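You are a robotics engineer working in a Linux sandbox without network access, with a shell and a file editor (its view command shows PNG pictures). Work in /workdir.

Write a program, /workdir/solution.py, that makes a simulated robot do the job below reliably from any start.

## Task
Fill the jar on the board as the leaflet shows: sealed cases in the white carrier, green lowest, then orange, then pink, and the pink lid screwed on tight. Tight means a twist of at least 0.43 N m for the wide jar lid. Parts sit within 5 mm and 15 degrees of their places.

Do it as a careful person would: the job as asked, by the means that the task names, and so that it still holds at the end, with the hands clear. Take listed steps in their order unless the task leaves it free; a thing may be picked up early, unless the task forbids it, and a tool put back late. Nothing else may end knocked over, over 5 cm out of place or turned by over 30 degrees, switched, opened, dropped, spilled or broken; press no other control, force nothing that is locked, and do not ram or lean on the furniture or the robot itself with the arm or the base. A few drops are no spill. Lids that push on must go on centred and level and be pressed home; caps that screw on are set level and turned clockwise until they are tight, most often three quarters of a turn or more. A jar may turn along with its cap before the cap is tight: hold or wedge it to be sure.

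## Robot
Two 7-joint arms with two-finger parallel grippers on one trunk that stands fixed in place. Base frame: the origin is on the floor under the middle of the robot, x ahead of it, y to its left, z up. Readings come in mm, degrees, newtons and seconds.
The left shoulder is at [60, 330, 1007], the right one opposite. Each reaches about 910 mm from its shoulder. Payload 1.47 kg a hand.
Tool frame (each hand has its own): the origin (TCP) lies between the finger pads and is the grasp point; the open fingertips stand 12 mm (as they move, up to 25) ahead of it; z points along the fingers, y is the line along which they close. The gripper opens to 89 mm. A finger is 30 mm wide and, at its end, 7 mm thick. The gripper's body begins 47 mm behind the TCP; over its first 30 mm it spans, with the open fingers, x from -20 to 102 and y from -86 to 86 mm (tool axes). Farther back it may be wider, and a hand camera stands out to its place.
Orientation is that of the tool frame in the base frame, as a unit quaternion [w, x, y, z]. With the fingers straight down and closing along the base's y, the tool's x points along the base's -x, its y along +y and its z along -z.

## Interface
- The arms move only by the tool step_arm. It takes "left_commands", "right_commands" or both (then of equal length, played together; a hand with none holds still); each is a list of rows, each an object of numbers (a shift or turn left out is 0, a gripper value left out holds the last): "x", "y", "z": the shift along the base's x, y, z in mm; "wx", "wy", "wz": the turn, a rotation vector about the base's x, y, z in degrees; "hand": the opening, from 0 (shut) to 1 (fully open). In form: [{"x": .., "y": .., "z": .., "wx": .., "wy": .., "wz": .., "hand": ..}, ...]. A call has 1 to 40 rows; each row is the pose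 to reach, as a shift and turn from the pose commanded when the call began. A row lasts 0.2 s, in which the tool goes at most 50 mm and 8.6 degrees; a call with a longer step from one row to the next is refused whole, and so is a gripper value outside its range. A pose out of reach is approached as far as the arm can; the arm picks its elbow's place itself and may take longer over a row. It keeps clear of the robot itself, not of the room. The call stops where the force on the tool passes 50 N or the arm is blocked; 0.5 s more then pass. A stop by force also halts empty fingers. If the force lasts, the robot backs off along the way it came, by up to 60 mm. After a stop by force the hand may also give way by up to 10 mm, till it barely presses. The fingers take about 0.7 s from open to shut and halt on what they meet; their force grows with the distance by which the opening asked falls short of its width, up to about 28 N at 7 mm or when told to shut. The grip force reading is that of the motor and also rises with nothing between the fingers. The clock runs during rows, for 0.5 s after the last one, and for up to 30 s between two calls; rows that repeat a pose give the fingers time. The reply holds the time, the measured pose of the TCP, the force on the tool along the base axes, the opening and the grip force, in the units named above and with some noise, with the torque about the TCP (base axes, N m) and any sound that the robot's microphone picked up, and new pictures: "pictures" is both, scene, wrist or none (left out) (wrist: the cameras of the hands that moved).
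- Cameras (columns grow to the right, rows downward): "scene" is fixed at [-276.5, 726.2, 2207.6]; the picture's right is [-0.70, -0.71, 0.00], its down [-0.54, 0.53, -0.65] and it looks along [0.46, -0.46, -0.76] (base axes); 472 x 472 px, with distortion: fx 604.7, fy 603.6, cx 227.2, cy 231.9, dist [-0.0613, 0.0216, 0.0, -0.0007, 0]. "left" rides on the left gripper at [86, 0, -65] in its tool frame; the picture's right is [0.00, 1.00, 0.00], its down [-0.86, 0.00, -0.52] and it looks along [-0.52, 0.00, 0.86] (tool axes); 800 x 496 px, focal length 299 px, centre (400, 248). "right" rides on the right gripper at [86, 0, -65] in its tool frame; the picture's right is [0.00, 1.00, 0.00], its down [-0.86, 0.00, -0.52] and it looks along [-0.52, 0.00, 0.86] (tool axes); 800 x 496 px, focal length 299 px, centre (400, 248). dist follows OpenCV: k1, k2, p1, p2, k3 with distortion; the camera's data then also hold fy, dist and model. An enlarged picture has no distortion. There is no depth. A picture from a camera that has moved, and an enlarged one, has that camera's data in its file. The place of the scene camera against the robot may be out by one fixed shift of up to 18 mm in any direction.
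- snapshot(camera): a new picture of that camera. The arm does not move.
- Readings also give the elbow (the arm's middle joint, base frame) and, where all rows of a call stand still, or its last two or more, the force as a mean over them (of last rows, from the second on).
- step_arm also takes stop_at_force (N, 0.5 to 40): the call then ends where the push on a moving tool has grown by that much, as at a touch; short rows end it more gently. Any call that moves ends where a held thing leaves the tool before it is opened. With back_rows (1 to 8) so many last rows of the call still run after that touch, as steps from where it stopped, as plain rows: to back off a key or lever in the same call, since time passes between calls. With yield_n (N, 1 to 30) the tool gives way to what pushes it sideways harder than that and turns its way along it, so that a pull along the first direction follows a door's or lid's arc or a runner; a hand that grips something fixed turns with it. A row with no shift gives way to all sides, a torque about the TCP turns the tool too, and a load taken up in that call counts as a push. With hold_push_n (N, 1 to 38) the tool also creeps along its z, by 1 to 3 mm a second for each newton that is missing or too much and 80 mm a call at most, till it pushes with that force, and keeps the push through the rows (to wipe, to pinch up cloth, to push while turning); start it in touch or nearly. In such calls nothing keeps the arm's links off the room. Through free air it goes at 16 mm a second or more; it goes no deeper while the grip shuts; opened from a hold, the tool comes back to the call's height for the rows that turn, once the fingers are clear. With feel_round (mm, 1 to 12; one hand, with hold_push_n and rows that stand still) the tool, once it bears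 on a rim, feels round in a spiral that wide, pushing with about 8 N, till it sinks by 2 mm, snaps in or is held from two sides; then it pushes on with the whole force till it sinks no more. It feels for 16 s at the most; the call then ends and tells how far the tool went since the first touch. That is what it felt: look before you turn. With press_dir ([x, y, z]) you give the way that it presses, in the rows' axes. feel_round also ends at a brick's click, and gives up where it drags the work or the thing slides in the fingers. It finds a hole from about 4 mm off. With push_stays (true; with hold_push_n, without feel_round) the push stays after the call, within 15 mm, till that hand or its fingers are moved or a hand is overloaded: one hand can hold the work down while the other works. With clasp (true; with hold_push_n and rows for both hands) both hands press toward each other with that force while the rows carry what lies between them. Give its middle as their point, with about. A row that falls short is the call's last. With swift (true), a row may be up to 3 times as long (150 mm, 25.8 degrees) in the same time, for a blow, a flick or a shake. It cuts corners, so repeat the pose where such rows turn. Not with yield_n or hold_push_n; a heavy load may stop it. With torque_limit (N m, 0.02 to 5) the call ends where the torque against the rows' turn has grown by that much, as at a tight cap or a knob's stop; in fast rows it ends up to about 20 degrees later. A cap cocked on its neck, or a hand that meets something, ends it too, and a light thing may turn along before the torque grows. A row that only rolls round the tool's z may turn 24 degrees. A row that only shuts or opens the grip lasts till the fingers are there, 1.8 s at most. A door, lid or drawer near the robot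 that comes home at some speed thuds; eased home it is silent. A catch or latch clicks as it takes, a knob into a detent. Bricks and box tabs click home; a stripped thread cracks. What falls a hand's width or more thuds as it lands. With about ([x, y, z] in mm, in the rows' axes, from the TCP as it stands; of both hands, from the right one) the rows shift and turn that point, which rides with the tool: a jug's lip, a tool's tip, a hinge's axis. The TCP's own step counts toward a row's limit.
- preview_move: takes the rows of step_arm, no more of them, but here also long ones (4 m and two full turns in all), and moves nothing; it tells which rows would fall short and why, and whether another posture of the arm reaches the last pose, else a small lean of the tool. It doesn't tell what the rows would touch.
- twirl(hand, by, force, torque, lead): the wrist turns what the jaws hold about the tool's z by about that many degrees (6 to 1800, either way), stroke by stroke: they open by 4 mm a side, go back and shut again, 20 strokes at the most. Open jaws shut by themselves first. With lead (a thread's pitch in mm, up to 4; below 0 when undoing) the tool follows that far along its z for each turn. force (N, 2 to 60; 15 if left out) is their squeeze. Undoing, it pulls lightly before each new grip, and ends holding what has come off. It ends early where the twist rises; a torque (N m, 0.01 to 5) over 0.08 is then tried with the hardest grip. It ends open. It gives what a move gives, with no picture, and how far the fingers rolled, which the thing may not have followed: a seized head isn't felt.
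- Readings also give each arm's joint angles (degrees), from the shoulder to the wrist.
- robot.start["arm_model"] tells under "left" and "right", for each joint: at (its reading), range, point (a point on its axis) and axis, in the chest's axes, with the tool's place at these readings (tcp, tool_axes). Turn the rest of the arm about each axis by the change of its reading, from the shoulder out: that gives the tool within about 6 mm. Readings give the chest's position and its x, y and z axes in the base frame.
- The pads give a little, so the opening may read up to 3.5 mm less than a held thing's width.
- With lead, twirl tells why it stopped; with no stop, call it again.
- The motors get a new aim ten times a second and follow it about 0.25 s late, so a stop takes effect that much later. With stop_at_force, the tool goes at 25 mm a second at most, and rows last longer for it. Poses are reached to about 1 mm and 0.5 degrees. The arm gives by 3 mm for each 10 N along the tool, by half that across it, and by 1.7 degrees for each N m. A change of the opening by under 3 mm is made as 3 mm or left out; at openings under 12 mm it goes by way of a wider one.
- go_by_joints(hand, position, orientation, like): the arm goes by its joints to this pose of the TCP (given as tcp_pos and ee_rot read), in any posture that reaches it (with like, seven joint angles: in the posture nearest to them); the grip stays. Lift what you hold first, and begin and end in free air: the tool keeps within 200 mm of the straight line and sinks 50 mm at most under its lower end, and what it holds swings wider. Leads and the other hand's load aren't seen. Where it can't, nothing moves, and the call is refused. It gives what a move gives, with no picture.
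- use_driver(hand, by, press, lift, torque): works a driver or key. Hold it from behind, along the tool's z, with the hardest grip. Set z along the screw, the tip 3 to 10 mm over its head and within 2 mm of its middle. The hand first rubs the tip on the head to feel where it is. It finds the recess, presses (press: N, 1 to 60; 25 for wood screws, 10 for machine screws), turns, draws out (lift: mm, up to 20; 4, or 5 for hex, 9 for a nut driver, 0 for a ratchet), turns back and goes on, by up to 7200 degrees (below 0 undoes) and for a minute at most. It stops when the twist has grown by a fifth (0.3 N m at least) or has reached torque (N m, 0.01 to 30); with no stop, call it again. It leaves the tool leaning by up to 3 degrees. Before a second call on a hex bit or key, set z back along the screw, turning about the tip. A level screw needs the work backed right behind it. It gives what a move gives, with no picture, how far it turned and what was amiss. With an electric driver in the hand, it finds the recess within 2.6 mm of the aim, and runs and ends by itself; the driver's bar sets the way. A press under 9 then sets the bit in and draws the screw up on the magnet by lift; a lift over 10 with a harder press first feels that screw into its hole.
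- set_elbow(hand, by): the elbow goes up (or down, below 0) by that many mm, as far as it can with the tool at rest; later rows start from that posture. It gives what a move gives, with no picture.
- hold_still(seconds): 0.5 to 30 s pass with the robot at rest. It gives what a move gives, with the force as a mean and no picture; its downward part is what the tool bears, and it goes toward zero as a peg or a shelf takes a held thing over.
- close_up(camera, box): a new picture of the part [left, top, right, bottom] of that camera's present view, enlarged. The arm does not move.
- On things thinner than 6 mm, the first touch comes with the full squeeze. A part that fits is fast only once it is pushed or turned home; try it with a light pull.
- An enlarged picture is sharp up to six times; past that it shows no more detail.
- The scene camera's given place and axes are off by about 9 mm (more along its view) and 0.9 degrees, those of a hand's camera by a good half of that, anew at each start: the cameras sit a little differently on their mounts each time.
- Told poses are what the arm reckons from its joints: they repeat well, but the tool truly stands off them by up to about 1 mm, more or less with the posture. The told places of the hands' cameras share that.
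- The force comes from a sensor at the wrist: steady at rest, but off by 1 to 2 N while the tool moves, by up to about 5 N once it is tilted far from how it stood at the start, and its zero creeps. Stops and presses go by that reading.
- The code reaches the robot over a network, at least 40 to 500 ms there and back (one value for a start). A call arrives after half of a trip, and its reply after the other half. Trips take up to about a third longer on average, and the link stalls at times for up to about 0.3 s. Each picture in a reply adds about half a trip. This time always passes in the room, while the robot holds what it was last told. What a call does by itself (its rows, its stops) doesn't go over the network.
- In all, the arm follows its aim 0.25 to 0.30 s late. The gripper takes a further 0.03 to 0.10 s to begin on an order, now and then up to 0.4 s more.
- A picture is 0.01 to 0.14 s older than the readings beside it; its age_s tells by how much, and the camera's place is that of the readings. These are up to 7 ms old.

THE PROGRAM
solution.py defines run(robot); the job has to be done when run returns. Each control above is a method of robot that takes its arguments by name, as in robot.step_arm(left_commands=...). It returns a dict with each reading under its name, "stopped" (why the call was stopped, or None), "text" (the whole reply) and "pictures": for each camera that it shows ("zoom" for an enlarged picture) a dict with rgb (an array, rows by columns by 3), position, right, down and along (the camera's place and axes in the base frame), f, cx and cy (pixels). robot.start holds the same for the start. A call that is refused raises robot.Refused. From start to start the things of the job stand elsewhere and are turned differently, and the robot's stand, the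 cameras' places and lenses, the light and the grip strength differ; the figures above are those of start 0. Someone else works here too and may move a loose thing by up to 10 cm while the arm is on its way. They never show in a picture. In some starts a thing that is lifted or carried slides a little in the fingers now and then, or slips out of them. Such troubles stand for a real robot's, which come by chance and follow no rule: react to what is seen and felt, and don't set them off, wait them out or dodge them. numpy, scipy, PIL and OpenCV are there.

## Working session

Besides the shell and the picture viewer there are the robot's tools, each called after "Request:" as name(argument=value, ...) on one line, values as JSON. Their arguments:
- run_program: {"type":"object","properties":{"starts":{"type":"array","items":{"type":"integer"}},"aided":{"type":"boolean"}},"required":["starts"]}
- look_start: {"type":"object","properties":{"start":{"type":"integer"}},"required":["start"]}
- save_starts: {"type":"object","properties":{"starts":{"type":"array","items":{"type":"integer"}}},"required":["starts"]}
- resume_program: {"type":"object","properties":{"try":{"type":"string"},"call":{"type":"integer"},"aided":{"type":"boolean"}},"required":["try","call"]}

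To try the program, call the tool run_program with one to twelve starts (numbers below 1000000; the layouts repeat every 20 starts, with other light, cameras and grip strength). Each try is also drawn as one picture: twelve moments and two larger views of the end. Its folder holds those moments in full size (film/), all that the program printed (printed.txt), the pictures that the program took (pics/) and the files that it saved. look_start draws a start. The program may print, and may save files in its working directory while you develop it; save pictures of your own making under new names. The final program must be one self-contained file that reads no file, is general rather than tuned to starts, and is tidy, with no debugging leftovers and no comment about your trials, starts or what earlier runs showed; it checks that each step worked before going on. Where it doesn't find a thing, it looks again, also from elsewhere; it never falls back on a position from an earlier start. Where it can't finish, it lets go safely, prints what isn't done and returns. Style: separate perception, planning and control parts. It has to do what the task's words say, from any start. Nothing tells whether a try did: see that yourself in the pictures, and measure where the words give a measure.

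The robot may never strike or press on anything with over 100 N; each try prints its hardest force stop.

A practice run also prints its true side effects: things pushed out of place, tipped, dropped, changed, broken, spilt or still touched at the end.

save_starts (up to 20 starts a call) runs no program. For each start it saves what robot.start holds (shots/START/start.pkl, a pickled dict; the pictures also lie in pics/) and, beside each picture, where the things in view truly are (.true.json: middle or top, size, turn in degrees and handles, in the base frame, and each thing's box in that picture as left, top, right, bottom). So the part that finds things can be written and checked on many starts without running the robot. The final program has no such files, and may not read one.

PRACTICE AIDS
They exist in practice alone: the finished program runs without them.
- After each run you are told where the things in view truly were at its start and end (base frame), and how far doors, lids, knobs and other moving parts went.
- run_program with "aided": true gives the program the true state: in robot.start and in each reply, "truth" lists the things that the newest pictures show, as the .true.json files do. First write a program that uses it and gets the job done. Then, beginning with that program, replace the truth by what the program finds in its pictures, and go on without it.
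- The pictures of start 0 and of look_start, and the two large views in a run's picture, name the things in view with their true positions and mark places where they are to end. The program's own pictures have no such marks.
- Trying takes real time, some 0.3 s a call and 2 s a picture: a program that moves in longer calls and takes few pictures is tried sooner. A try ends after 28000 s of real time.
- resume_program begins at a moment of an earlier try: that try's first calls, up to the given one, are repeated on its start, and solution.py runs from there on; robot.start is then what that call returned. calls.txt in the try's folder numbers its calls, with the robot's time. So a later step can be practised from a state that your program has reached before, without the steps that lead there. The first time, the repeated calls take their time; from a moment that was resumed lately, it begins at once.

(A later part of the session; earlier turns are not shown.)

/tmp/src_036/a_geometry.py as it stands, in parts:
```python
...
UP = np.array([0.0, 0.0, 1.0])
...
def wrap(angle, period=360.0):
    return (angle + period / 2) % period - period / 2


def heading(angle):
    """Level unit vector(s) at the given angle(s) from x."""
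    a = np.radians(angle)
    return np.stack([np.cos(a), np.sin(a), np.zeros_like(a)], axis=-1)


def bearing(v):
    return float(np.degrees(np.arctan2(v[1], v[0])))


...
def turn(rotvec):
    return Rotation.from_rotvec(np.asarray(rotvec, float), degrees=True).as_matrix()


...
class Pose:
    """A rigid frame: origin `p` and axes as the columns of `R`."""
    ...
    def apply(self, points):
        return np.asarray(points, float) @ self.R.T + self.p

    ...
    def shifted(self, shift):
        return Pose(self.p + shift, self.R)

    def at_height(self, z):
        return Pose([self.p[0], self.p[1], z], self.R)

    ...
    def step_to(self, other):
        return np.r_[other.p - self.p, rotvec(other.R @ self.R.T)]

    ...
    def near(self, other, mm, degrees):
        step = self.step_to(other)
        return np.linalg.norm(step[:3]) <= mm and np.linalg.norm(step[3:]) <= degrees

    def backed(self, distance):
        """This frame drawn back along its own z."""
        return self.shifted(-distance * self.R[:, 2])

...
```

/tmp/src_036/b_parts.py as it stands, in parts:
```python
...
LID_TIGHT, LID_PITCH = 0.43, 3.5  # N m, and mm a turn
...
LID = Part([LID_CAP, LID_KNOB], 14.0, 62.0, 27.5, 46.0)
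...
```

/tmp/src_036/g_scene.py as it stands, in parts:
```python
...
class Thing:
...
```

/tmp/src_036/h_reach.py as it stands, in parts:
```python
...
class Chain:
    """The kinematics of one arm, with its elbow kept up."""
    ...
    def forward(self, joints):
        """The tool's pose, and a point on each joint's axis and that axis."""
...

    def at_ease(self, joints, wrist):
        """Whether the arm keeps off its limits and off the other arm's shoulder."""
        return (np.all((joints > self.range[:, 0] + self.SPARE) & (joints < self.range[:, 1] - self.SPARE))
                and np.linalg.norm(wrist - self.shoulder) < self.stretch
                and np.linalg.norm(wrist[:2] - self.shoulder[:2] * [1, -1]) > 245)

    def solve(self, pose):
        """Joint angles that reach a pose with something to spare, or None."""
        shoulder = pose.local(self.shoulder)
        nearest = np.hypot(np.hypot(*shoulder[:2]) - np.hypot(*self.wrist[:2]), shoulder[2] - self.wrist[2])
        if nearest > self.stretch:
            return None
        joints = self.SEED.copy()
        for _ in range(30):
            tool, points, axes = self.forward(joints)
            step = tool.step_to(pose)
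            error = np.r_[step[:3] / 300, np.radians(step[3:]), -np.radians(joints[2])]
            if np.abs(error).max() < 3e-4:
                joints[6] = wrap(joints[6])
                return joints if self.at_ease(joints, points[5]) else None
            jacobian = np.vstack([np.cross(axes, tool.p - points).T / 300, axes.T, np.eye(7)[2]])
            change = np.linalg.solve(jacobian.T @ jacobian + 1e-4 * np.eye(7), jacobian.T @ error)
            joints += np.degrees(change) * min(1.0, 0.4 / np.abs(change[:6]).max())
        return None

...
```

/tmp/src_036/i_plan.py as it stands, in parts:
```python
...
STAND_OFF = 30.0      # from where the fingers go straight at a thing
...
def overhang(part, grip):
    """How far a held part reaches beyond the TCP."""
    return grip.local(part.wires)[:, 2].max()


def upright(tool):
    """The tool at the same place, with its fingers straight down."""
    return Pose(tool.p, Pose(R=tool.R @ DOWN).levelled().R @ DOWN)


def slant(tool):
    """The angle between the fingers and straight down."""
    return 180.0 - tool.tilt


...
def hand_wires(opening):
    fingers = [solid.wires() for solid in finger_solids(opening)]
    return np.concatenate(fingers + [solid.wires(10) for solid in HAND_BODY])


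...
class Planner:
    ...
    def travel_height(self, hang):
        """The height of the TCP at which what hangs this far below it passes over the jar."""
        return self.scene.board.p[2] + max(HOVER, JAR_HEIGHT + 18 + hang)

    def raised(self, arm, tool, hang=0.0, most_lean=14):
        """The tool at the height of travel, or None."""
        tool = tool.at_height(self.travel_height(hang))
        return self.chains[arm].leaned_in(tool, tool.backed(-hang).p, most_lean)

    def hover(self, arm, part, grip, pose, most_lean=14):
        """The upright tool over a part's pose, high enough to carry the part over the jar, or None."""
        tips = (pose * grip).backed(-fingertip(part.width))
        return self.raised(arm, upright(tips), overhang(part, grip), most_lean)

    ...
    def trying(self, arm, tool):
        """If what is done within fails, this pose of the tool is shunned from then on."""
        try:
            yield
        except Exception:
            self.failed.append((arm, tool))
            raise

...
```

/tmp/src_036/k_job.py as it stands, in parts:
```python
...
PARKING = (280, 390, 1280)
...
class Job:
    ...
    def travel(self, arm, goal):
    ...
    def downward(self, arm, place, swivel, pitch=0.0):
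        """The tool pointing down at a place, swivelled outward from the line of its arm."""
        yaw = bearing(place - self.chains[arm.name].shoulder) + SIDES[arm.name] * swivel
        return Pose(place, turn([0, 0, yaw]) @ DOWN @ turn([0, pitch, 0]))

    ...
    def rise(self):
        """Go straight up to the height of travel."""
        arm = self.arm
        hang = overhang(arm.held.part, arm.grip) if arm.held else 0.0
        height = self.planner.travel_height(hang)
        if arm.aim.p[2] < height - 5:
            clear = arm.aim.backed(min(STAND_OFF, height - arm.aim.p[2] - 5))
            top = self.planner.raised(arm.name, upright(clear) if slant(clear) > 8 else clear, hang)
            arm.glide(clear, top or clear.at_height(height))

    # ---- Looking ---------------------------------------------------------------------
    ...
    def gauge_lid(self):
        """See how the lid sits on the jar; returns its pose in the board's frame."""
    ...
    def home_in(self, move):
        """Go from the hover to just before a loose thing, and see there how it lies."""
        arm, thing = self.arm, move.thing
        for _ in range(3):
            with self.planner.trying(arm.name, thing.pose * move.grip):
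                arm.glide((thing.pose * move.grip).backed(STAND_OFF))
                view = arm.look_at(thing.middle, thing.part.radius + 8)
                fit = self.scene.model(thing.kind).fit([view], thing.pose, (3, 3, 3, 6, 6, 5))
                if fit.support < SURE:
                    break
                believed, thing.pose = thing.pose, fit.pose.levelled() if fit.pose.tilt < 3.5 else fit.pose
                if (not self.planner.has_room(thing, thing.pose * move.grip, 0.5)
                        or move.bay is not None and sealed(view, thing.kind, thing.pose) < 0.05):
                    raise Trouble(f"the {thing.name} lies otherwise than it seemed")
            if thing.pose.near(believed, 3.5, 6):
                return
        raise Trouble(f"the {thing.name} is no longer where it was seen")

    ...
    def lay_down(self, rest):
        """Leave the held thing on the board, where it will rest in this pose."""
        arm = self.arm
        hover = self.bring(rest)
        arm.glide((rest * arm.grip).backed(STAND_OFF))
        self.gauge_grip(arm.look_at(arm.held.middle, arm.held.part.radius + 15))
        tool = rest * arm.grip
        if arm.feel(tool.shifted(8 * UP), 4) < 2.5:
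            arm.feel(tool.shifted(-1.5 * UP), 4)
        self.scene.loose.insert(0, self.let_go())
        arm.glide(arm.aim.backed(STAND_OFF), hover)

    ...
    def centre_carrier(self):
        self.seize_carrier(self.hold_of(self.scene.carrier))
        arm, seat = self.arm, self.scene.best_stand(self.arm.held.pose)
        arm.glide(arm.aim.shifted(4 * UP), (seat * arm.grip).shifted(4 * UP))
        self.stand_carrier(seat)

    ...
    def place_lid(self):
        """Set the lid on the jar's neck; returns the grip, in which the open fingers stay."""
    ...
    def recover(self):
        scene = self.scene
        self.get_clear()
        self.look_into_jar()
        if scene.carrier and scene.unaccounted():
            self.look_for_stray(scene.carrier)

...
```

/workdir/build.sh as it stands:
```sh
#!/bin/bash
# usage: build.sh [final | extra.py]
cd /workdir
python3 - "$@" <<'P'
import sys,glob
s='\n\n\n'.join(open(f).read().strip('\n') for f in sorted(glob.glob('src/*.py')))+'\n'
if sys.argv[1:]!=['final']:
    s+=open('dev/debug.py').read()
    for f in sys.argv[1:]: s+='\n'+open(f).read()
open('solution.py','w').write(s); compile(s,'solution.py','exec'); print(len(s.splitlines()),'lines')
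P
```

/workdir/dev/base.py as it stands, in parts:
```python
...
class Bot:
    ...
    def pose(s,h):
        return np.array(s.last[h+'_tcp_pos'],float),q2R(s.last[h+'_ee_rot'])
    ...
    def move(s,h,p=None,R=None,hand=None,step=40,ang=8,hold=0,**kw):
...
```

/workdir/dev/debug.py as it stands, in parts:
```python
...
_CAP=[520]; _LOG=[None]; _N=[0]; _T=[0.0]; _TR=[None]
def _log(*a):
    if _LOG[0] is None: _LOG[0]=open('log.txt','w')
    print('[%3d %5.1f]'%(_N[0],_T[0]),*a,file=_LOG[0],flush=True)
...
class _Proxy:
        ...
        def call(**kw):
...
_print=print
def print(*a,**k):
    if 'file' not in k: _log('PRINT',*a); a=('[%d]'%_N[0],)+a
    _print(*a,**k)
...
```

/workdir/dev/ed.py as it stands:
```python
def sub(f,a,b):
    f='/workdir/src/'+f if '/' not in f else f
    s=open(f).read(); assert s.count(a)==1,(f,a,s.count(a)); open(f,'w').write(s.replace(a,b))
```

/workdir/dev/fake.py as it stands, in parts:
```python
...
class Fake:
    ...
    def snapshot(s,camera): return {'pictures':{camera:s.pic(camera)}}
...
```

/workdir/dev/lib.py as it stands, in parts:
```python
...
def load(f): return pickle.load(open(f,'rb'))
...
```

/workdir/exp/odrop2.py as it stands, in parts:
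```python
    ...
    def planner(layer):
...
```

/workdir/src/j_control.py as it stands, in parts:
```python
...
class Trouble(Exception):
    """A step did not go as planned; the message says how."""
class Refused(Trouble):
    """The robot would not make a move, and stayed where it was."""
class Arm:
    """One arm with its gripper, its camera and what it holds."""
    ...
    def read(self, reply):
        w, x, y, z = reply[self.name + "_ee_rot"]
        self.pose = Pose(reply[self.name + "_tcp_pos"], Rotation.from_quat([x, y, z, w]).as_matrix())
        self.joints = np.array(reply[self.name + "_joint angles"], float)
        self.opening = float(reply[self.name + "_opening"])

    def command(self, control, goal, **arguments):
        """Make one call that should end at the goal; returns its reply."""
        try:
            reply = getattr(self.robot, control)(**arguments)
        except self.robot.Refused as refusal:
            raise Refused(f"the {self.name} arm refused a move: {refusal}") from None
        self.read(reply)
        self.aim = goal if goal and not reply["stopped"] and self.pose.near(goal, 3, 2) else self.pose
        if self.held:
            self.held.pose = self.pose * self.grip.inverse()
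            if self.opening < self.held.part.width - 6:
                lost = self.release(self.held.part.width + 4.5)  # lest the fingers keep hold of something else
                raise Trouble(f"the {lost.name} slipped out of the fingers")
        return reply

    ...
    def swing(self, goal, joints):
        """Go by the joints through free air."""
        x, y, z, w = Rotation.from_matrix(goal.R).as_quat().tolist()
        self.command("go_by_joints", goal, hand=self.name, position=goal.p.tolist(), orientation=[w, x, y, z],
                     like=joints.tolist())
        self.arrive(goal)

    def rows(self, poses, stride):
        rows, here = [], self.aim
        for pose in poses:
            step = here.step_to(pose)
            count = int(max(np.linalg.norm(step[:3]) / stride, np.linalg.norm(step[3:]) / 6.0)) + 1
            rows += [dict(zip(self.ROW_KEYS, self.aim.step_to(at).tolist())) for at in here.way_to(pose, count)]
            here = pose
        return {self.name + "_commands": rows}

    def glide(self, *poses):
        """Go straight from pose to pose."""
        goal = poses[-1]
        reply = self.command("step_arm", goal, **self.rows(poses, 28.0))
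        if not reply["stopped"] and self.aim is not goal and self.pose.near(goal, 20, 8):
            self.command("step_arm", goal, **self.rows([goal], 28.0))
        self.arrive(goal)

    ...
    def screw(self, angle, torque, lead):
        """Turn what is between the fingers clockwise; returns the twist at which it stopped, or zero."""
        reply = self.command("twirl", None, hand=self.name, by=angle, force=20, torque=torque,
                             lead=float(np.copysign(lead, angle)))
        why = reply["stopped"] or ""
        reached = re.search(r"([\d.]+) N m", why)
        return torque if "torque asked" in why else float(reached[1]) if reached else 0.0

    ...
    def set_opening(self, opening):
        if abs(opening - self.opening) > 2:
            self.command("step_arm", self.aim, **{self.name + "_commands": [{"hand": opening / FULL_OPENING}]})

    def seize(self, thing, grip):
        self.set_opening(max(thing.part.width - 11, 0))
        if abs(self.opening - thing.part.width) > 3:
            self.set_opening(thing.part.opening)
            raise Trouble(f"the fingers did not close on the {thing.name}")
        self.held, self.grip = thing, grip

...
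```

View /tmp/a.png

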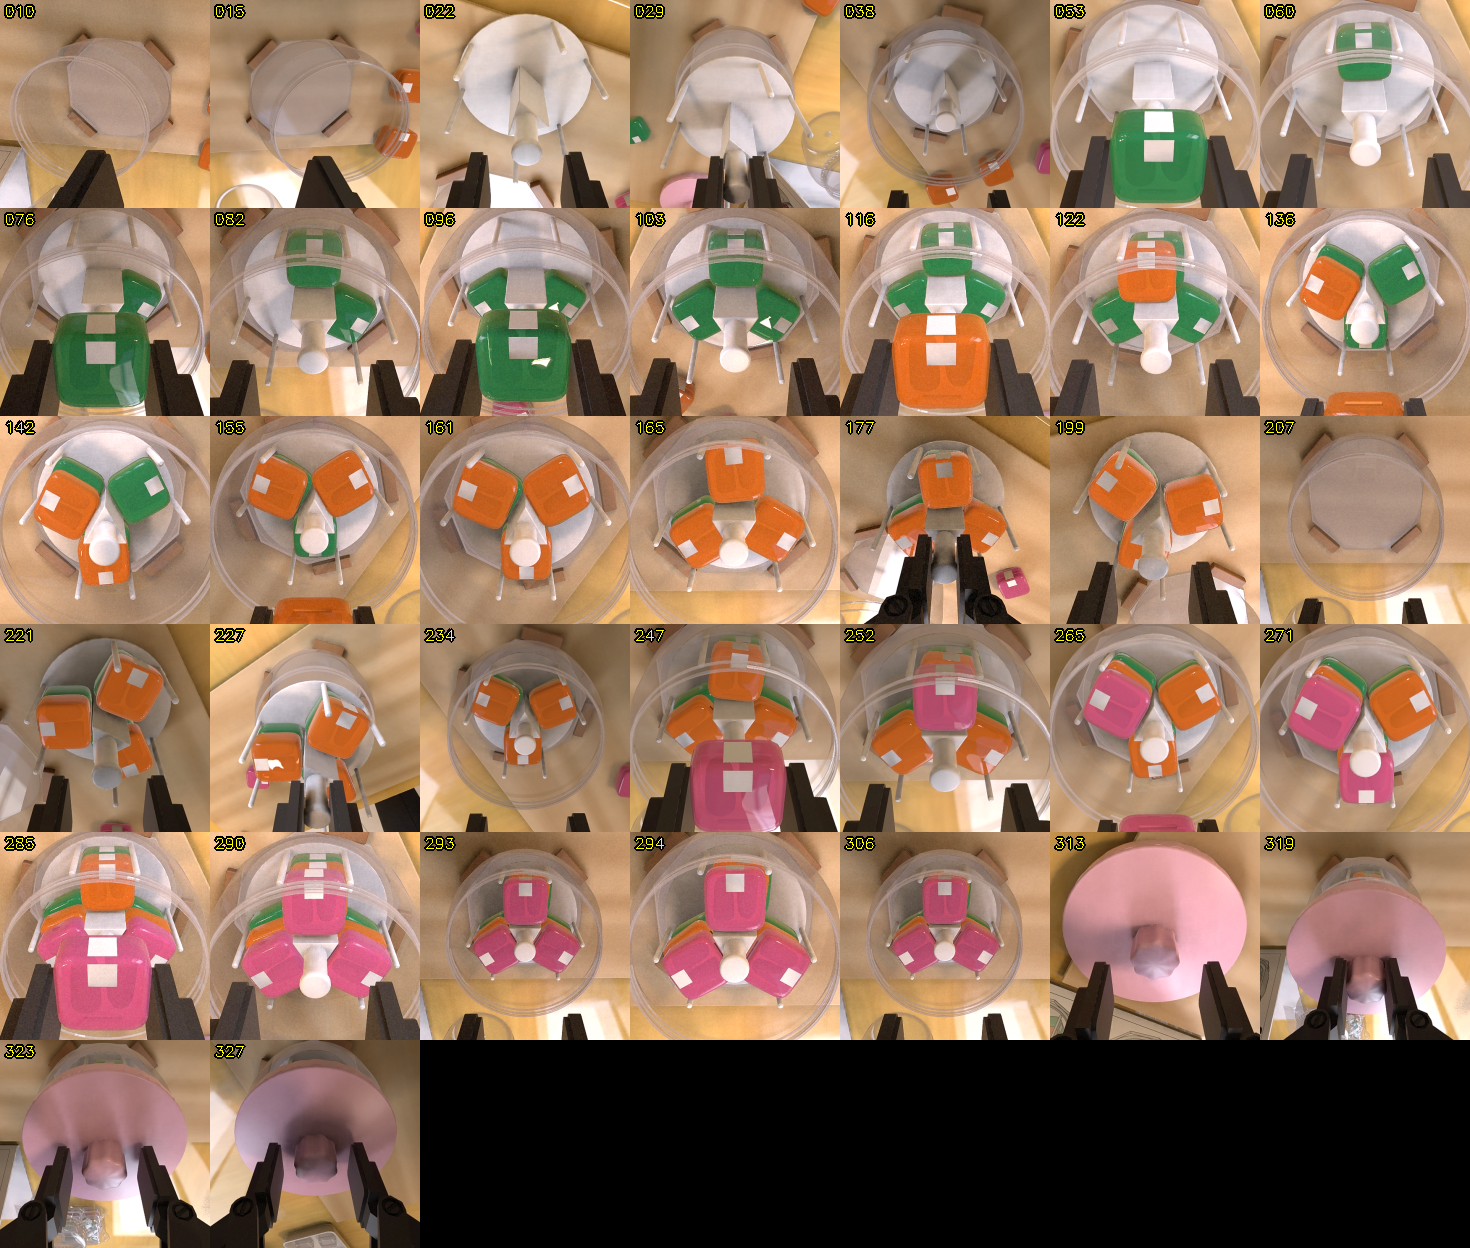

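```bash
cd /workdir; for d in runs/03[234]_*; do echo == $d; cat $d/printed.txt | cut -c1-250; done; cat exp/tw4.py | head -40
```

```text
== runs/032_start681
[233] before | carrier [1. 0.] z809 y60 t0 | jar [1. 0.] z810 y-90 t0 | n9 mean [ 2.1 -1.4] worst 4.6 shift [0. 0.]
[250] placed | carrier [ 2. -1.] z809 y60 t0 | jar [1. 0.] z810 y-90 t0 | lid [1. 0.] z871 y-89 t0 | n9 mean [ 3.  -1.9] worst 5.1 shift [ 0.9 -0.4]
[253] twirl 0.00 | carrier [ 1. -1.] z809 y58 t0 | jar [0. 0.] z810 y-92 t0 | lid [0. 0.] z870 y-159 t0 | n9 mean [ 2.  -2.2] worst 5.7 shift [-0.1 -0.8]
[256] twirl 0.00 | carrier [ 1. -1.] z809 y58 t0 | jar [0. 0.] z810 y-92 t0 | lid [0. 0.] z869 y131 t0 | n9 mean [ 2.  -2.1] worst 5.7 shift [-0.1 -0.7]
[259] twirl 0.00 | carrier [ 1. -1.] z809 y58 t0 | jar [0. 0.] z810 y-92 t0 | lid [0. 0.] z868 y61 t0 | n9 mean [ 2.  -2.3] worst 5.7 shift [-0.1 -0.9]
[262] twirl 0.00 | carrier [ 1. -1.] z809 y58 t0 | jar [0. 0.] z810 y-93 t0 | lid [0. 0.] z867 y12 t0 | n9 mean [ 2.2 -2.2] worst 5.7 shift [ 0.1 -0.8]
[265] twirl 0.00 | carrier [ 1. -1.] z809 y58 t0 | jar [0. 0.] z810 y-93 t0 | lid [0. 0.] z867 y11 t0 | n9 mean [ 2.1 -2.2] worst 5.7 shift [ 0.  -0.8]
[268] twirl 0.00 | carrier [ 1. -1.] z809 y58 t0 | jar [0. 0.] z810 y-93 t0 | lid [0. 0.] z867 y10 t0 | n9 mean [ 1.9 -2.2] worst 5.7 shift [-0.2 -0.8]
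calls 268 robot s 464.7 real s 206
== runs/033_start681
[233] before | carrier [1. 0.] z809 y60 t0 | jar [1. 0.] z810 y-90 t0 | n9 mean [ 2.1 -1.4] worst 4.6 shift [0. 0.]
[250] placed | carrier [ 2. -1.] z809 y61 t0 | jar [1. 0.] z810 y-90 t0 | lid [1. 0.] z871 y-90 t0 | n9 mean [ 2.8 -1.9] worst 5.3 shift [ 0.7 -0.4]
[253] run down 0.00 | carrier [ 1. -1.] z809 y58 t0 | jar [0. 0.] z810 y-92 t0 | lid [0. 0.] z868 y70 t0 | n9 mean [ 1.7 -2.2] worst 5.7 shift [-0.4 -0.8]
[256] tighten 0.56 | carrier [ 1. -2.] z809 y59 t0 | jar [ 0. -1.] z810 y-91 t0 | lid [ 0. -1.] z867 y8 t0 | n9 mean [ 1.4 -2.8] worst 5.0 shift [-0.7 -1.3]
[259] tighten 0.56 | carrier [ 1. -2.] z809 y59 t0 | jar [0. 0.] z810 y-92 t0 | lid [0. 0.] z867 y4 t0 | n9 mean [ 1.7 -2.6] worst 5.7 shift [-0.4 -1.1]
[262] tighten 0.53 | carrier [ 1. -2.] z809 y59 t0 | jar [ 0. -1.] z810 y-92 t0 | lid [ 0. -1.] z867 y2 t0 | n9 mean [ 1.9 -2.7] worst 5.7 shift [-0.2 -1.2]
[265] undo 0.00 | carrier [ 1. -1.] z809 y63 t0 | jar [0. 0.] z810 y-88 t0 | lid [0. 0.] z867 y7 t0 | n9 mean [ 1.9 -2.2] worst 5.6 shift [-0.2 -0.8]
[268] tighten 0.56 | carrier [ 1. -2.] z809 y60 t0 | jar [ 0. -1.] z810 y-91 t0 | lid [ 0. -1.] z867 y-1 t0 | n9 mean [ 1.7 -3. ] worst 5.3 shift [-0.4 -1.6]
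[271] undo 0.00 | carrier [ 2. -2.] z809 y63 t0 | jar [0. 0.] z810 y-88 t0 | lid [0. 0.] z867 y3 t0 | n9 mean [ 1.9 -2.8] worst 6.1 shift [-0.2 -1.3]
[274] tighten 0.56 | carrier [ 1. -2.] z809 y60 t0 | jar [0. 0.] z810 y-91 t0 | lid [0. 0.] z867 y-1 t0 | n9 mean [ 1.6 -2.4] worst 5.0 shift [-0.6 -1. ]
[277] undo 0.00 | carrier [ 2. -2.] z809 y64 t0 | jar [0. 0.] z810 y-88 t0 | lid [0. 0.] z867 y3 t0 | n9 mean [ 2.  -2.6] worst 6.1 shift [-0.1 -1.1]
[280] tighten 0.56 | carrier [ 2. -2.] z809 y63 t0 | jar [0. 0.] z810 y-89 t0 | lid [0. 0.] z867 y2 t0 | n9 mean [ 1.9 -2.3] worst 5.3 shift [-0.2 -0.9]
calls 280 robot s 606.3 real s 427
== runs/034_start681
[233] before | carrier [1. 0.] z809 y60 t0 | jar [1. 0.] z810 y-90 t0 | n9 mean [ 2.1 -1.4] worst 4.6 shift [0. 0.]
     ~~~~~^^^^^^^
  File "solution.py", line 2494, in _fine
    b=np.array(x['box'],float); p=v.on_level((b[:2]+b[2:])/2,810)[:2]; _BOX.setdefault(x['name'],p)
               ~^^^^^^^
KeyError: 'box'

calls 234 robot s 0.0 real s 6
def RESUME(robot):
    job=_restore(robot,'/workdir/runs/015_start107/ck/25.pkl'); arm=job.arm; sc=job.scene; N=arm.name
    arm.held=None; arm.read(robot.start); arm.aim=arm.pose
    def show(r): _print(arm.pose.p,'j7',arm.joints[6],'F',r[N+'_ft_force'],'T',r[N+'_ft_torque'],arm.opening,r['stopped'],r['text'].split('chest axes')[1].split('\n',1)[1:])
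    arm.set_opening(34)
    arm.glide(arm.aim.stepped(np.array([0,0,0,0,0,60.0])))
    arm.feel(arm.aim.shifted(-12*UP),4)
    show(arm.command('step_arm',None,**{N+'_commands':[{}]*3},hold_push_n=20,push_stays=False))
    show(arm.command('step_arm',None,**{N+'_commands':[{}]*4+[{'hand':0}]+[{}]*3},hold_push_n=20))
    for lim in (0.55,0.62,0.7):
        show(arm.command('step_arm',None,**{N+'_commands':[{}]*3+[{'wz':-1.0*k} for k in range(1,21)]},hold_push_n=20,torque_limit=lim))
    arm.set_opening(46); job.rise()
```

View /workdir/start0/pics/000_right.png

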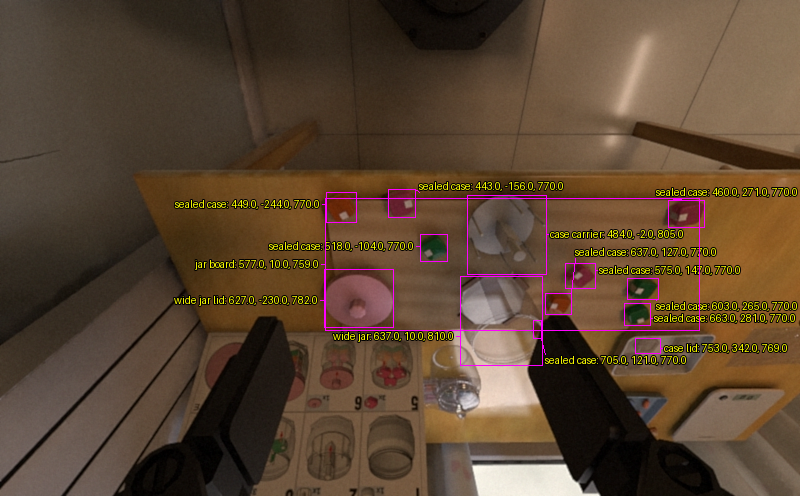

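```bash
cd /workdir; ls start0/pics; python3 -c "
import json
t=json.load(open('shots/0/pics/000_scene.true.json')); print([k for k in t]); print([x for x in t['things'] if x['name'] in ('case carrier','wide jar')]); print([x for x in t['things'] if x['name']=='sealed case'][:1]); print({k:v for k,v in t.items() if k!='things'})"
```

```text
000_left.json
000_left.png
000_right.json
000_right.png
000_scene.json
000_scene.png
['time_s', 'things']
[{'name': 'case carrier', 'centre': [484.0, -2.0, 805.0], 'size': [101.0, 101.0, 89.0], 'yaw': -87.0, 'tilt': 0, 'foot_top_z': [761.0, 850.0], 'box': [231, 249, 243, 273]}, {'name': 'wide jar', 'centre': [637.0, 10.0, 810.0], 'size': [126.0, 126.0, 98.0], 'yaw': -90.0, 'tilt': 0, 'foot_top_z': [761.0, 859.0]}]
[{'name': 'sealed case', 'centre': [603.0, 265.0, 770.0], 'size': [35.0, 35.0, 18.0], 'yaw': -7.0, 'tilt': 0, 'foot_top_z': [761.0, 779.0], 'box': [124, 294, 139, 309]}]
{'time_s': 0.0}
```

```bash
cd /workdir; cat > exp/probe.py <<'P'
def RESUME(robot):
    job=Job(robot); rng=np.random.default_rng(1); out=[]
    Chain.at_ease=lambda self,joints,wrist: bool(np.all((joints > self.range[:, 0] + self.SPARE) & (joints < self.range[:, 1] - self.SPARE)) and np.linalg.norm(wrist - self.shoulder) < self.stretch and np.linalg.norm(wrist[:2] - self.shoulder[:2] * [1, -1]) > 170)
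    def go(arm,goal): arm.swing(goal,job.chains[arm.name].solve(goal))
    L,R=job.arms['left'],job.arms['right']; ch=job.chains['right']
    go(L,job.downward(L,np.array(PARKING,float),60))
    for sw in (-100,-20,60,140):
        go(R,job.downward(R,np.array([400.,0,1000]),sw)); n=0
        while n<110:
            p=np.array([rng.uniform(200,420),rng.uniform(-200,360),rng.uniform(780,830)])
            up=job.downward(R,p,sw+rng.uniform(-45,45)); side=rng.uniform(0,360)
            tool=Pose(p,turn(rng.uniform(0,60)*heading(side))@up.R).backed(rng.choice([0,30]))
            j=ch.solve(tool)
            if j is None: continue
            t,pts,ax=ch.forward(j)
            if np.linalg.norm(pts[5][:2]-[60,330])>330 and np.linalg.norm(pts[5][:2])>200: continue
            n+=1; rows=[dict(zip(Arm.ROW_KEYS,R.aim.step_to(q).tolist())) for q in (up.at_height(926),tool)]
            r=robot.preview_move(right_commands=rows); out.append((tool.p,tool.R,j,pts,r['text']))
    _pk.dump(out,open('probe.pkl','wb')); _print(list(r))
P
./build.sh exp/probe.py
```

```text
2504 lines
```

Request:
run_program(starts=[703])

```text
start 703: the program ran to its end; ended at 92 s after 445 calls; force stops 0; side effects: none; picture: runs/039_start703/film.png
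truly, at the start (base frame, mm): case carrier middle [312.0, 87.0, 805.0], turned 89.0 degrees; sealed case middle [501.0, 232.0, 770.0], turned 53.0 degrees; sealed case middle [425.0, 241.0, 770.0], turned -141.0 degrees; sealed case middle [276.0, -55.0, 765.0], turned -79.0 degrees; sealed case middle [413.0, 172.0, 770.0], turned 108.0 degrees; sealed case middle [384.0, -14.0, 770.0], turned -46.0 degrees; sealed case middle [421.0, -88.0, 770.0], turned -177.0 degrees; sealed case middle [478.0, 353.0, 765.0], turned 109.0 degrees; sealed case middle [487.0, -94.0, 770.0], turned 163.0 degrees; sealed case middle [284.0, 195.0, 767.0], turned 125.0 degrees; wide jar lid middle [455.0, -231.0, 780.0], turned 97.0 degrees; wide jar middle [487.0, 60.0, 810.0], turned -90.0 degrees; jar board middle [427.0, 60.0, 759.0], turned -90.0 degrees; jar leaflet middle [670.0, -275.0, 883.0], turned -90.0 degrees; jar lid middle [655.0, 2.0, 859.0], turned -160.0 degrees
truly, at the end (base frame, mm): case carrier middle [312.0, 87.0, 805.0], turned 89.0 degrees; sealed case middle [501.0, 232.0, 770.0], turned 53.0 degrees; sealed case middle [425.0, 241.0, 770.0], turned -141.0 degrees; sealed case middle [276.0, -55.0, 765.0], turned -79.0 degrees; sealed case middle [413.0, 172.0, 770.0], turned 108.0 degrees; sealed case middle [384.0, -14.0, 770.0], turned -46.0 degrees; sealed case middle [421.0, -88.0, 770.0], turned -177.0 degrees; sealed case middle [478.0, 353.0, 765.0], turned 109.0 degrees; sealed case middle [487.0, -94.0, 770.0], turned 163.0 degrees; sealed case middle [284.0, 195.0, 767.0], turned 125.0 degrees; wide jar lid middle [455.0, -231.0, 780.0], turned 97.0 degrees; wide jar middle [487.0, 60.0, 810.0], turned -90.0 degrees; jar board middle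 [427.0, 60.0, 759.0], turned -90.0 degrees; jar lid middle [655.0, 2.0, 859.0], turned -160.0 degrees; knobbed jar middle [655.0, 2.0, 800.0], turned -160.0 degrees; earplug middle [739.0, -2.0, 775.0], turned -79.0 degrees
['stopped', 'text', 'every row is in reach', 'pictures']
calls 0 robot s 0.0 real s 280
```

```bash
cd /workdir; cat > /tmp/pr.py <<'P'
exec(open('/workdir/dev/lib.py').read())
import re,collections
D=load('/workdir/runs/039_start703/probe.pkl'); C=collections.Counter(); rows=[]
for p,R,j,pts,t in D:
    why=tuple(sorted(set(re.findall(r'row \d: ([^;]*);',t)))) if 'fall short' in t else ()
    C[why]+=1
    T=Pose(p,R); O=np.array([60,330]); hw=T.apply(hand_wires(45))
    col=np.linalg.norm(hw[:,:2]-O,axis=1).min()
    rows.append((why,np.linalg.norm(pts[5][:2]-O),np.linalg.norm(pts[6][:2]-O),col,np.linalg.norm(pts[5][:2]),np.linalg.norm(pts[6][:2]),pts[5],pts[6],p,t))
print(C)
for w in C:
    if w:
        print(w)
        for r in sorted([r for r in rows if r[0]==w],key=lambda r:-r[1])[:14]: print('  wrist %.0f j7 %.0f hand %.0f | trunk %.0f %.0f'%r[1:6],r[6].round(),r[7].round(),r[8].round(),re.findall(r'short by [\d.]+',r[9]))
ok=[r for r in rows if not r[0]]
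print('ok min',[min(r[k] for r in ok) for k in(1,2,3,4,5)])
P
python3 /tmp/pr.py
```

```text
Counter({(): 364, ('the arm would meet the other arm',): 30, ("the arm would meet the robot's body",): 22, ('the arm is stretched',): 21, ('joint 7 at its end (1 is at the shoulder)',): 3})
('the arm would meet the other arm',)
  wrist 269 j7 237 hand 127 | trunk 335 381 [ 283.  180. 1071.] [285. 254. 972.] [217. 276. 840.] ['short by 19.0']
  wrist 244 j7 182 hand 102 | trunk 161 209 [ 130.   96. 1005.] [131. 163. 901.] [224. 235. 808.] ['short by 47.0']
  wrist 244 j7 214 hand 88 | trunk 289 343 [ 238.  164. 1056.] [251. 233. 955.] [212. 240. 810.] ['short by 10.0']
  wrist 239 j7 223 hand 87 | trunk 253 337 [ 209.  143. 1006.] [255. 221. 923.] [219. 295. 798.] ['short by 10.0']
  wrist 235 j7 167 hand 72 | trunk 250 270 [ 204.  144. 1025.] [173. 207. 923.] [227. 307. 825.] ['short by 25.0']
  wrist 231 j7 175 hand 89 | trunk 130 193 [  84.  100. 1061.] [107. 161. 957.] [186. 151. 830.] ['short by 28.0']
  wrist 229 j7 148 hand 37 | trunk 187 240 [ 146.  117. 1027.] [132. 200. 937.] [207. 266. 825.] ['short by 95.0']
  wrist 226 j7 209 hand 126 | trunk 341 366 [ 259.  221. 1070.] [257. 260. 953.] [216. 218. 815.] ['short by 6.0']
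  wrist 219 j7 151 hand 72 | trunk 245 299 [191. 154. 986.] [181. 239. 897.] [257. 301. 785.] ['short by 38.0']
  wrist 219 j7 191 hand 101 | trunk 165 225 [ 115.  118. 1024.] [154. 164. 917.] [252. 138. 806.] ['short by 31.0']
  wrist 215 j7 199 hand 78 | trunk 371 392 [ 264.  261. 1064.] [256. 297. 947.] [211. 250. 812.] ['short by 44.0']
  wrist 215 j7 175 hand 106 | trunk 244 315 [ 187.  157. 1034.] [208. 236. 942.] [209. 246. 792.] ['short by 10.0']
  wrist 215 j7 164 hand 74 | trunk 159 223 [ 105.  120. 1055.] [129. 182. 952.] [202. 169. 821.] ['short by 15.0']
  wrist 215 j7 146 hand 87 | trunk 193 268 [ 141.  131. 1061.] [154. 218. 975.] [227. 248. 847.] ['short by 18.0']
('the arm is stretched',)
  wrist 313 j7 325 hand 248 | trunk 358 396 [321. 157. 990.] [350. 184. 873.] [404. 295. 788.] ['short by 12.0']
  wrist 308 j7 318 hand 214 | trunk 364 451 [ 322.  169. 1029.] [370. 258. 959.] [386. 301. 817.] ['short by 20.0']
  wrist 304 j7 346 hand 275 | trunk 355 457 [315. 164. 995.] [393. 234. 930.] [397. 334. 819.] ['short by 73.0']
  wrist 287 j7 334 hand 252 | trunk 344 447 [299. 171. 994.] [380. 235. 927.] [389. 340. 821.] ['short by 55.0']
  wrist 286 j7 300 hand 219 | trunk 371 458 [ 314.  198. 1001.] [357. 287. 928.] [409. 310. 789.] ['short by 32.0']
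  wrist 278 j7 312 hand 213 | trunk 402 486 [ 323.  240. 1063.] [371. 314. 978.] [411. 319. 834.] ['short by 46.0']
  wrist 277 j7 247 hand 135 | trunk 331 400 [ 285.  168. 1006.] [299. 266. 933.] [388. 322. 826.] ['short by 54.0']
  wrist 275 j7 288 hand 182 | trunk 369 454 [ 306.  207. 1022.] [346. 295. 946.] [356. 330. 800.] ['short by 26.0']
  wrist 255 j7 244 hand 146 | trunk 325 409 [ 269.  183. 1024.] [299. 280. 955.] [368. 317. 827.] ['short by 17.0']
  wrist 236 j7 233 hand 122 | trunk 316 397 [ 251.  192. 1002.] [286. 275. 919.] [388. 299. 811.] ['short by 24.0']
  wrist 235 j7 259 hand 145 | trunk 356 447 [ 272.  229. 1039.] [318. 314. 962.] [394. 328. 834.] ['short by 55.0']
  wrist 231 j7 231 hand 151 | trunk 299 391 [ 237.  182. 1019.] [283. 270. 946.] [250. 352. 825.] ['short by 6.0']
  wrist 225 j7 224 hand 132 | trunk 337 423 [256. 219. 976.] [283. 314. 902.] [363. 349. 780.] ['short by 51.0']
  wrist 220 j7 233 hand 164 | trunk 364 439 [ 265.  249. 1084.] [293. 327. 993.] [296. 337. 843.] ['short by 8.0']
("the arm would meet the robot's body",)
  wrist 494 j7 457 hand 359 | trunk 199 190 [ 117. -161. 1032.] [ 148. -118.  920.] [ 247. -139.  810.] ['short by 60.0']
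  wrist 489 j7 401 hand 308 | trunk 162 137 [  36. -158.  884.] [119. -67. 883.] [213.   7. 792.] ['short by 43.0']
  wrist 447 j7 396 hand 311 | trunk 157 127 [ 107. -114. 1027.] [110. -63. 915.] [205. -16. 809.] ['short by 24.0']
  wrist 445 j7 416 hand 322 | trunk 145 153 [  90. -114. 1028.] [130. -80. 917.] [246. -98. 823.] ['short by 19.0']
  wrist 438 j7 436 hand 318 | trunk 153 179 [ 112. -105. 1033.] [151. -96. 917.] [ 231. -170.  814.] ['short by 48.0']
  wrist 433 j7 442 hand 324 | trunk 131 164 [  83. -102. 1015.] [ 124. -107.  899.] [ 210. -189.  808.] ['short by 47.0']
  wrist 404 j7 390 hand 297 | trunk 99 130 [  66.  -74. 1006.] [117. -56. 896.] [241. -87. 817.] ['short by 24.0']
  wrist 312 j7 260 hand 181 | trunk 105 144 [ 103.   21. 1018.] [122.  77. 910.] [228. 104. 808.] ['short by 29.0']
  wrist 301 j7 237 hand 154 | trunk 183 216 [ 176.   52. 1008.] [177. 124. 908.] [254. 150. 782.] ['short by 36.0']
  wrist 298 j7 301 hand 199 | trunk 196 230 [ 187.   60. 1092.] [218.  74. 974.] [247.  -5. 850.] ['short by 14.0']
  wrist 287 j7 338 hand 233 | trunk 91 202 [ 79.  44. 866.] [201.  23. 870.] [323.  18. 784.] ['short by 41.0']
  wrist 273 j7 225 hand 149 | trunk 94 152 [  74.   57. 1063.] [105. 110. 956.] [200.  96. 841.] ['short by 9.0']
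  wrist 270 j7 243 hand 154 | trunk 83 129 [  57.   60. 1032.] [ 93.  89. 918.] [185.  45. 808.] ['short by 17.0']
  wrist 251 j7 268 hand 157 | trunk 254 322 [ 216.  133. 1060.] [274. 169. 957.] [365. 118. 850.] ['short by 31.0']
('joint 7 at its end (1 is at the shoulder)',)
  wrist 271 j7 289 hand 213 | trunk 387 465 [ 311.  229. 1063.] [349. 308. 976.] [362. 322. 828.] ['short by 43.0']
  wrist 242 j7 270 hand 170 | trunk 367 457 [ 282.  235. 1066.] [330. 317. 988.] [388. 330. 850.] ['short by 50.0']
  wrist 231 j7 255 hand 176 | trunk 381 425 [ 279.  259. 1071.] [312. 289. 956.] [323. 232. 818.] ['short by 12.0']
ok min [np.float64(172.6212178667829), np.float64(175.68296248812186), np.float64(75.61428821106489), np.float64(38.99467513849464), np.float64(82.58529802070358)]
```

```bash
cd /workdir; python3 - <<'P'
exec(open('/workdir/dev/ed.py').read())
sub('h_reach.py', '''    def at_ease(self, joints, wrist):
        """Whether the arm keeps off its limits and off the other arm's shoulder."""
        return (np.all((joints > self.range[:, 0] + self.SPARE) & (joints < self.range[:, 1] - self.SPARE))
                and np.linalg.norm(wrist - self.shoulder) < self.stretch
                and np.linalg.norm(wrist[:2] - self.shoulder[:2] * [1, -1]) > 245)
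''', '''    def at_ease(self, joints, points):
        """Whether the arm keeps off its limits, and its last two joints off the other arm's shoulder."""
        return (np.all((joints > self.range[:, 0] + self.SPARE) & (joints < self.range[:, 1] - self.SPARE))
                and np.linalg.norm(points[5] - self.shoulder) < self.stretch
                and np.linalg.norm(points[5:, :2] - self.shoulder[:2] * [1, -1], axis=1).min() > 245)
''')
sub('h_reach.py', "self.at_ease(joints, points[5])", "self.at_ease(joints, points)")
sub('j_control.py', '''    def rows(self, poses, stride):
''', '''    def rows(self, poses, stride=28.0):
''')
sub('j_control.py', '''    def glide(self, *poses):
        """Go straight from pose to pose."""
        goal = poses[-1]
        reply = self.command("step_arm", goal, **self.rows(poses, 28.0))
        if not reply["stopped"] and self.aim is not goal and self.pose.near(goal, 20, 8):
            self.command("step_arm", goal, **self.rows([goal], 28.0))
''', '''    def can_glide(self, *poses):
        """Whether the robot reckons that it gets straight from pose to pose, without meeting itself."""
        text = self.command("preview_move", None, **self.rows(poses))["text"]
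        return np.all(np.array(re.findall(r"short by ([\\d.]+) mm and ([\\d.]+)", text), float) < 2)

    def glide(self, *poses):
        """Go straight from pose to pose."""
        goal = poses[-1]
        reply = self.command("step_arm", goal, **self.rows(poses))
        if not reply["stopped"] and self.aim is not goal and self.pose.near(goal, 20, 8):
            self.command("step_arm", goal, **self.rows([goal]))
''')
sub('j_control.py', '''        text = self.command("preview_move", None, **self.rows(poses))["text"]
''','''        text = self.call("preview_move", **self.rows(poses))["text"]
''')
sub('j_control.py', '''    def command(self, control, goal, **arguments):
        """Make one call that should end at the goal; returns its reply."""
        try:
            reply = getattr(self.robot, control)(**arguments)
        except self.robot.Refused as refusal:
            raise Refused(f"the {self.name} arm refused a move: {refusal}") from None
        self.read(reply)
''','''    def call(self, control, **arguments):
        try:
            return getattr(self.robot, control)(**arguments)
        except self.robot.Refused as refusal:
            raise Refused(f"the {self.name} arm refused a move: {refusal}") from None

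    def command(self, control, goal, **arguments):
        """Make one call that should end at the goal; returns its reply."""
        reply = self.call(control, **arguments)
        self.read(reply)
''')
sub('k_job.py', '''        """Go straight up to the height of travel."""
        arm = self.arm
        hang = overhang(arm.held.part, arm.grip) if arm.held else 0.0
        height = self.planner.travel_height(hang)
        if arm.aim.p[2] < height - 5:
            clear = arm.aim.backed(min(STAND_OFF, height - arm.aim.p[2] - 5))
            top = self.planner.raised(arm.name, upright(clear) if slant(clear) > 8 else clear, hang)
            arm.glide(clear, top or clear.at_height(height))
''','''        """Go up to the height of travel."""
        arm = self.arm
        ways = self.planner.ways_up(arm.name, arm.aim, overhang(arm.held.part, arm.grip) if arm.held else 0.0)
        if ways:
            arm.glide(*next((way for way in ways if arm.can_glide(*way)), ways[0]))

    def sink_toward(self, tool):
        """Go from a hover till the fingers are just before a pose, if the arm can go on to it from there."""
        with self.planner.trying(self.arm.name, tool):
            if not self.arm.can_glide(tool.backed(STAND_OFF), tool):
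                raise Trouble(f"the {self.arm.name} arm can't reach down as planned")
            self.arm.glide(tool.backed(STAND_OFF))
''')
sub('i_plan.py', '''    def hover(self, arm, part, grip, pose, most_lean=14):''','''    def ways_up(self, arm, tool, hang):
        """Ways up to the height of travel: back along the fingers, straight up, or up and away from the robot."""
        height = self.travel_height(hang)
        step = min(STAND_OFF, height - tool.p[2] - 5)
        clears = [tool.backed(step), tool.shifted(step * UP), tool.shifted([step, 0, step])] if step > 0 else []
        return [(clear, self.raised(arm, upright(clear) if slant(clear) > 8 else clear, hang) or clear.at_height(height))
                for clear in clears]

    def hover(self, arm, part, grip, pose, most_lean=14):''')
sub('k_job.py', '''            with self.planner.trying(arm.name, thing.pose * move.grip):
                arm.glide((thing.pose * move.grip).backed(STAND_OFF))
                view''','''            self.sink_toward(thing.pose * move.grip)
            with self.planner.trying(arm.name, thing.pose * move.grip):
                view''')
sub('k_job.py', '''        arm.glide((rest * arm.grip).backed(STAND_OFF))
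''','''        self.sink_toward(rest * arm.grip)
''')
P
grep -n "backed(STAND_OFF))" src/k_job.py; awk 'length>120' src/*.py
```

```text
101:            self.arm.glide(tool.backed(STAND_OFF))
351:        self.arm.glide((move.thing.pose * move.grip).backed(STAND_OFF))
501:        self.arm.glide((move.thing.pose * move.grip).backed(STAND_OFF))
        return [(clear, self.raised(arm, upright(clear) if slant(clear) > 8 else clear, hang) or clear.at_height(height))
```

```bash
cd /workdir; python3 - <<'P'
exec(open('/workdir/dev/ed.py').read())
sub('i_plan.py', '''        return [(clear, self.raised(arm, upright(clear) if slant(clear) > 8 else clear, hang) or clear.at_height(height))
                for clear in clears]
''','''        tops = [self.raised(arm, upright(clear) if slant(clear) > 8 else clear, hang) for clear in clears]
        return [(clear, top or clear.at_height(height)) for clear, top in zip(clears, tops)]
''')
s=open('src/k_job.py').read()
s=s.replace("        self.arm.glide((move.thing.pose * move.grip).backed(STAND_OFF))\n","        self.sink_toward(move.thing.pose * move.grip)\n")
open('src/k_job.py','w').write(s)
P
cat > exp/lid2.py <<'P'
_CAP[0]=900
def _truth(job,label):
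    T={}
    for cam in ('scene',job.arm.name):
        t=job.arm.robot.snapshot(camera=cam)['truth']; t=t.get('things',t) if isinstance(t,dict) else t
        for x in t: T[(x['name'],tuple(x['centre']))]=x
    T=list(T.values()); J=np.array([round((job.scene.board.p[0]-437)/50)*50+437,round((job.scene.board.p[1]-10)/50)*50+10])
    rec=dict(label=label,J=J,cases={})
    for x in T:
        q=np.array(x['centre'][:2])-J
        if x['name'] in ('case carrier','wide jar','wide jar lid') and np.linalg.norm(q)<20: rec[x['name']]=(q,x['centre'][2],x['yaw'])
        if x['name']=='sealed case' and np.linalg.norm(q)<50:
            b=round((bearing(np.r_[q,0])-180)/120)%3
            rec['cases'][(round((x['centre'][2]-778)/18),b)]=(q-27.5*heading(180+120*b)[:2],wrap(x['yaw']+90-120*b))
    sc=job.scene
    rec['belief']=dict(jar=sc.board.p[:2]-J,jar_yaw=sc.board.yaw,carrier=sc.carrier.pose.p[:2]-J,yaw=sc.carrier.pose.yaw,arm=job.arm.name,
        cases={(l,round((bearing((sc.carrier.pose*p).p-sc.board.p)-180)/120)%3):(sc.carrier.pose*p).p[:2]-J-27.5*heading(180+120*(round((bearing((sc.carrier.pose*p).p-sc.board.p)-180)/120)%3))[:2] for (l,b),p in sc.packed.items()})
    _RECS.append(rec); _pk.dump(_RECS,open('recs.pkl','wb'))
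_RECS=[]
def _cycle(job,method):
    sc=job.scene
    _truth(job,method+' before')
    grip=job.place_lid(); arm=job.arm; _truth(job,method+' placed')
    if method=='A':
        arm.screw(200,1.3*LID_TIGHT,LID_PITCH)
    else:
        N=arm.name+'_commands'
        back=min(220.0,arm.joints[6]+165); fwd=min(220.0,back+165-arm.joints[6]); _log('ROLL',arm.joints[6],back,fwd)
        back=max(0,fwd-(165-arm.joints[6]))
        def roll(a,step,lead,**kw):
            n=int(abs(a)/step)+1; ax=arm.aim.R[:,2]
            rows=[dict(zip(Arm.ROW_KEYS,np.r_[ax*lead*a*k/n/360,ax*a*k/n].tolist())) for k in range(1,n+1)]
            arm.command('step_arm',None,**{N:rows},**kw)
        if back>5:
            roll(-back/2,20,0); roll(-back/2,20,0)
        arm.set_opening(LID.width-11)
        roll(fwd/2,6,LID_PITCH,torque_limit=0.2); roll(fwd/2,6,LID_PITCH,torque_limit=0.2)
    _truth(job,method+' down')
    tw=arm.screw(540,1.3*LID_TIGHT,LID_PITCH); arm.set_opening(LID.opening); _truth(job,method+' tight %.2f'%tw)
    return grip
def _undo(job,grip):
    arm=job.arm; job.gauge_lid()
    arm.screw(-400,1.0,LID_PITCH)
    if arm.opening>LID.width+3: arm.screw(-400,1.0,LID_PITCH)
    arm.seize(job.scene.lid,grip); job.scene.lid=None
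    job.recover(); job.centre_carrier()
def close_jar(self):
    order='AB' if round(self.scene.board.p[1]/50+self.scene.board.p[0]/50)%2 else 'BA'
    try:
        grip=_cycle(self,order[0]); _undo(self,grip); _cycle(self,order[1])
    finally:
        self.tight=True; self.scene.lid=self.scene.lid or 1 and Thing('lid',self.scene.board); 
    self.rise()
Job.close_jar=close_jar
P
./build.sh exp/lid2.py; grep -h "twir" runs/035_start68[456]/log.txt | cut -c1-330; grep -h "j7" runs/035_start684/log.txt | sed -n '/\[20[02]/p' | cut -c1-200
```

```text
2559 lines
[202 389.2] l twir  [486.8  10.3 895.9] err [0. 0. 0. 0. 0. 0.] open 41.2 F [-0.3, 0.3, -0.1] T [-0.03, -0.04, 0.0] j7 4 the twist at the wrist rose to the torque asked for fingers rolled: 267.0; strokes: 5; stopped: the twist at the wrist rose to the torque asked for
[287 548.0] l twir  [436.3  60.  898.9] err [0. 0. 0. 0. 0. 0.] open 41.2 F [-0.2, 0.1, -0.5] T [-0.01, -0.04, 0.02] j7 0 the twist at the wrist rose to the torque asked for fingers rolled: 272.0; strokes: 4; stopped: the twist at the wrist rose to the torque asked for
[258 476.4] l twir  [487.8  10.4 898.3] err [0. 0. 0. 0. 0. 0.] open 41.2 F [-0.2, 0.4, -0.9] T [-0.05, -0.03, 0.01] j7 -122 the twist at the wrist rose to the torque asked for fingers rolled: 270.0; strokes: 3; stopped: the twist at the wrist rose to the torque asked for
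[200 346.6] l step  [486.1   9.7 898.7] err [0. 0. 0. 0. 0. 0.] open 46.4 F [-0.3, 0.4, 0.3] T [-0.06, -0.04, 0.01] j7 -143  
[202 389.2] l twir  [486.8  10.3 895.9] err [0. 0. 0. 0. 0. 0.] open 41.2 F [-0.3, 0.3, -0.1] T [-0.03, -0.04, 0.0] j7 4 the twist at the wrist rose to the torque asked for fingers rolled: 267.0; stro
```

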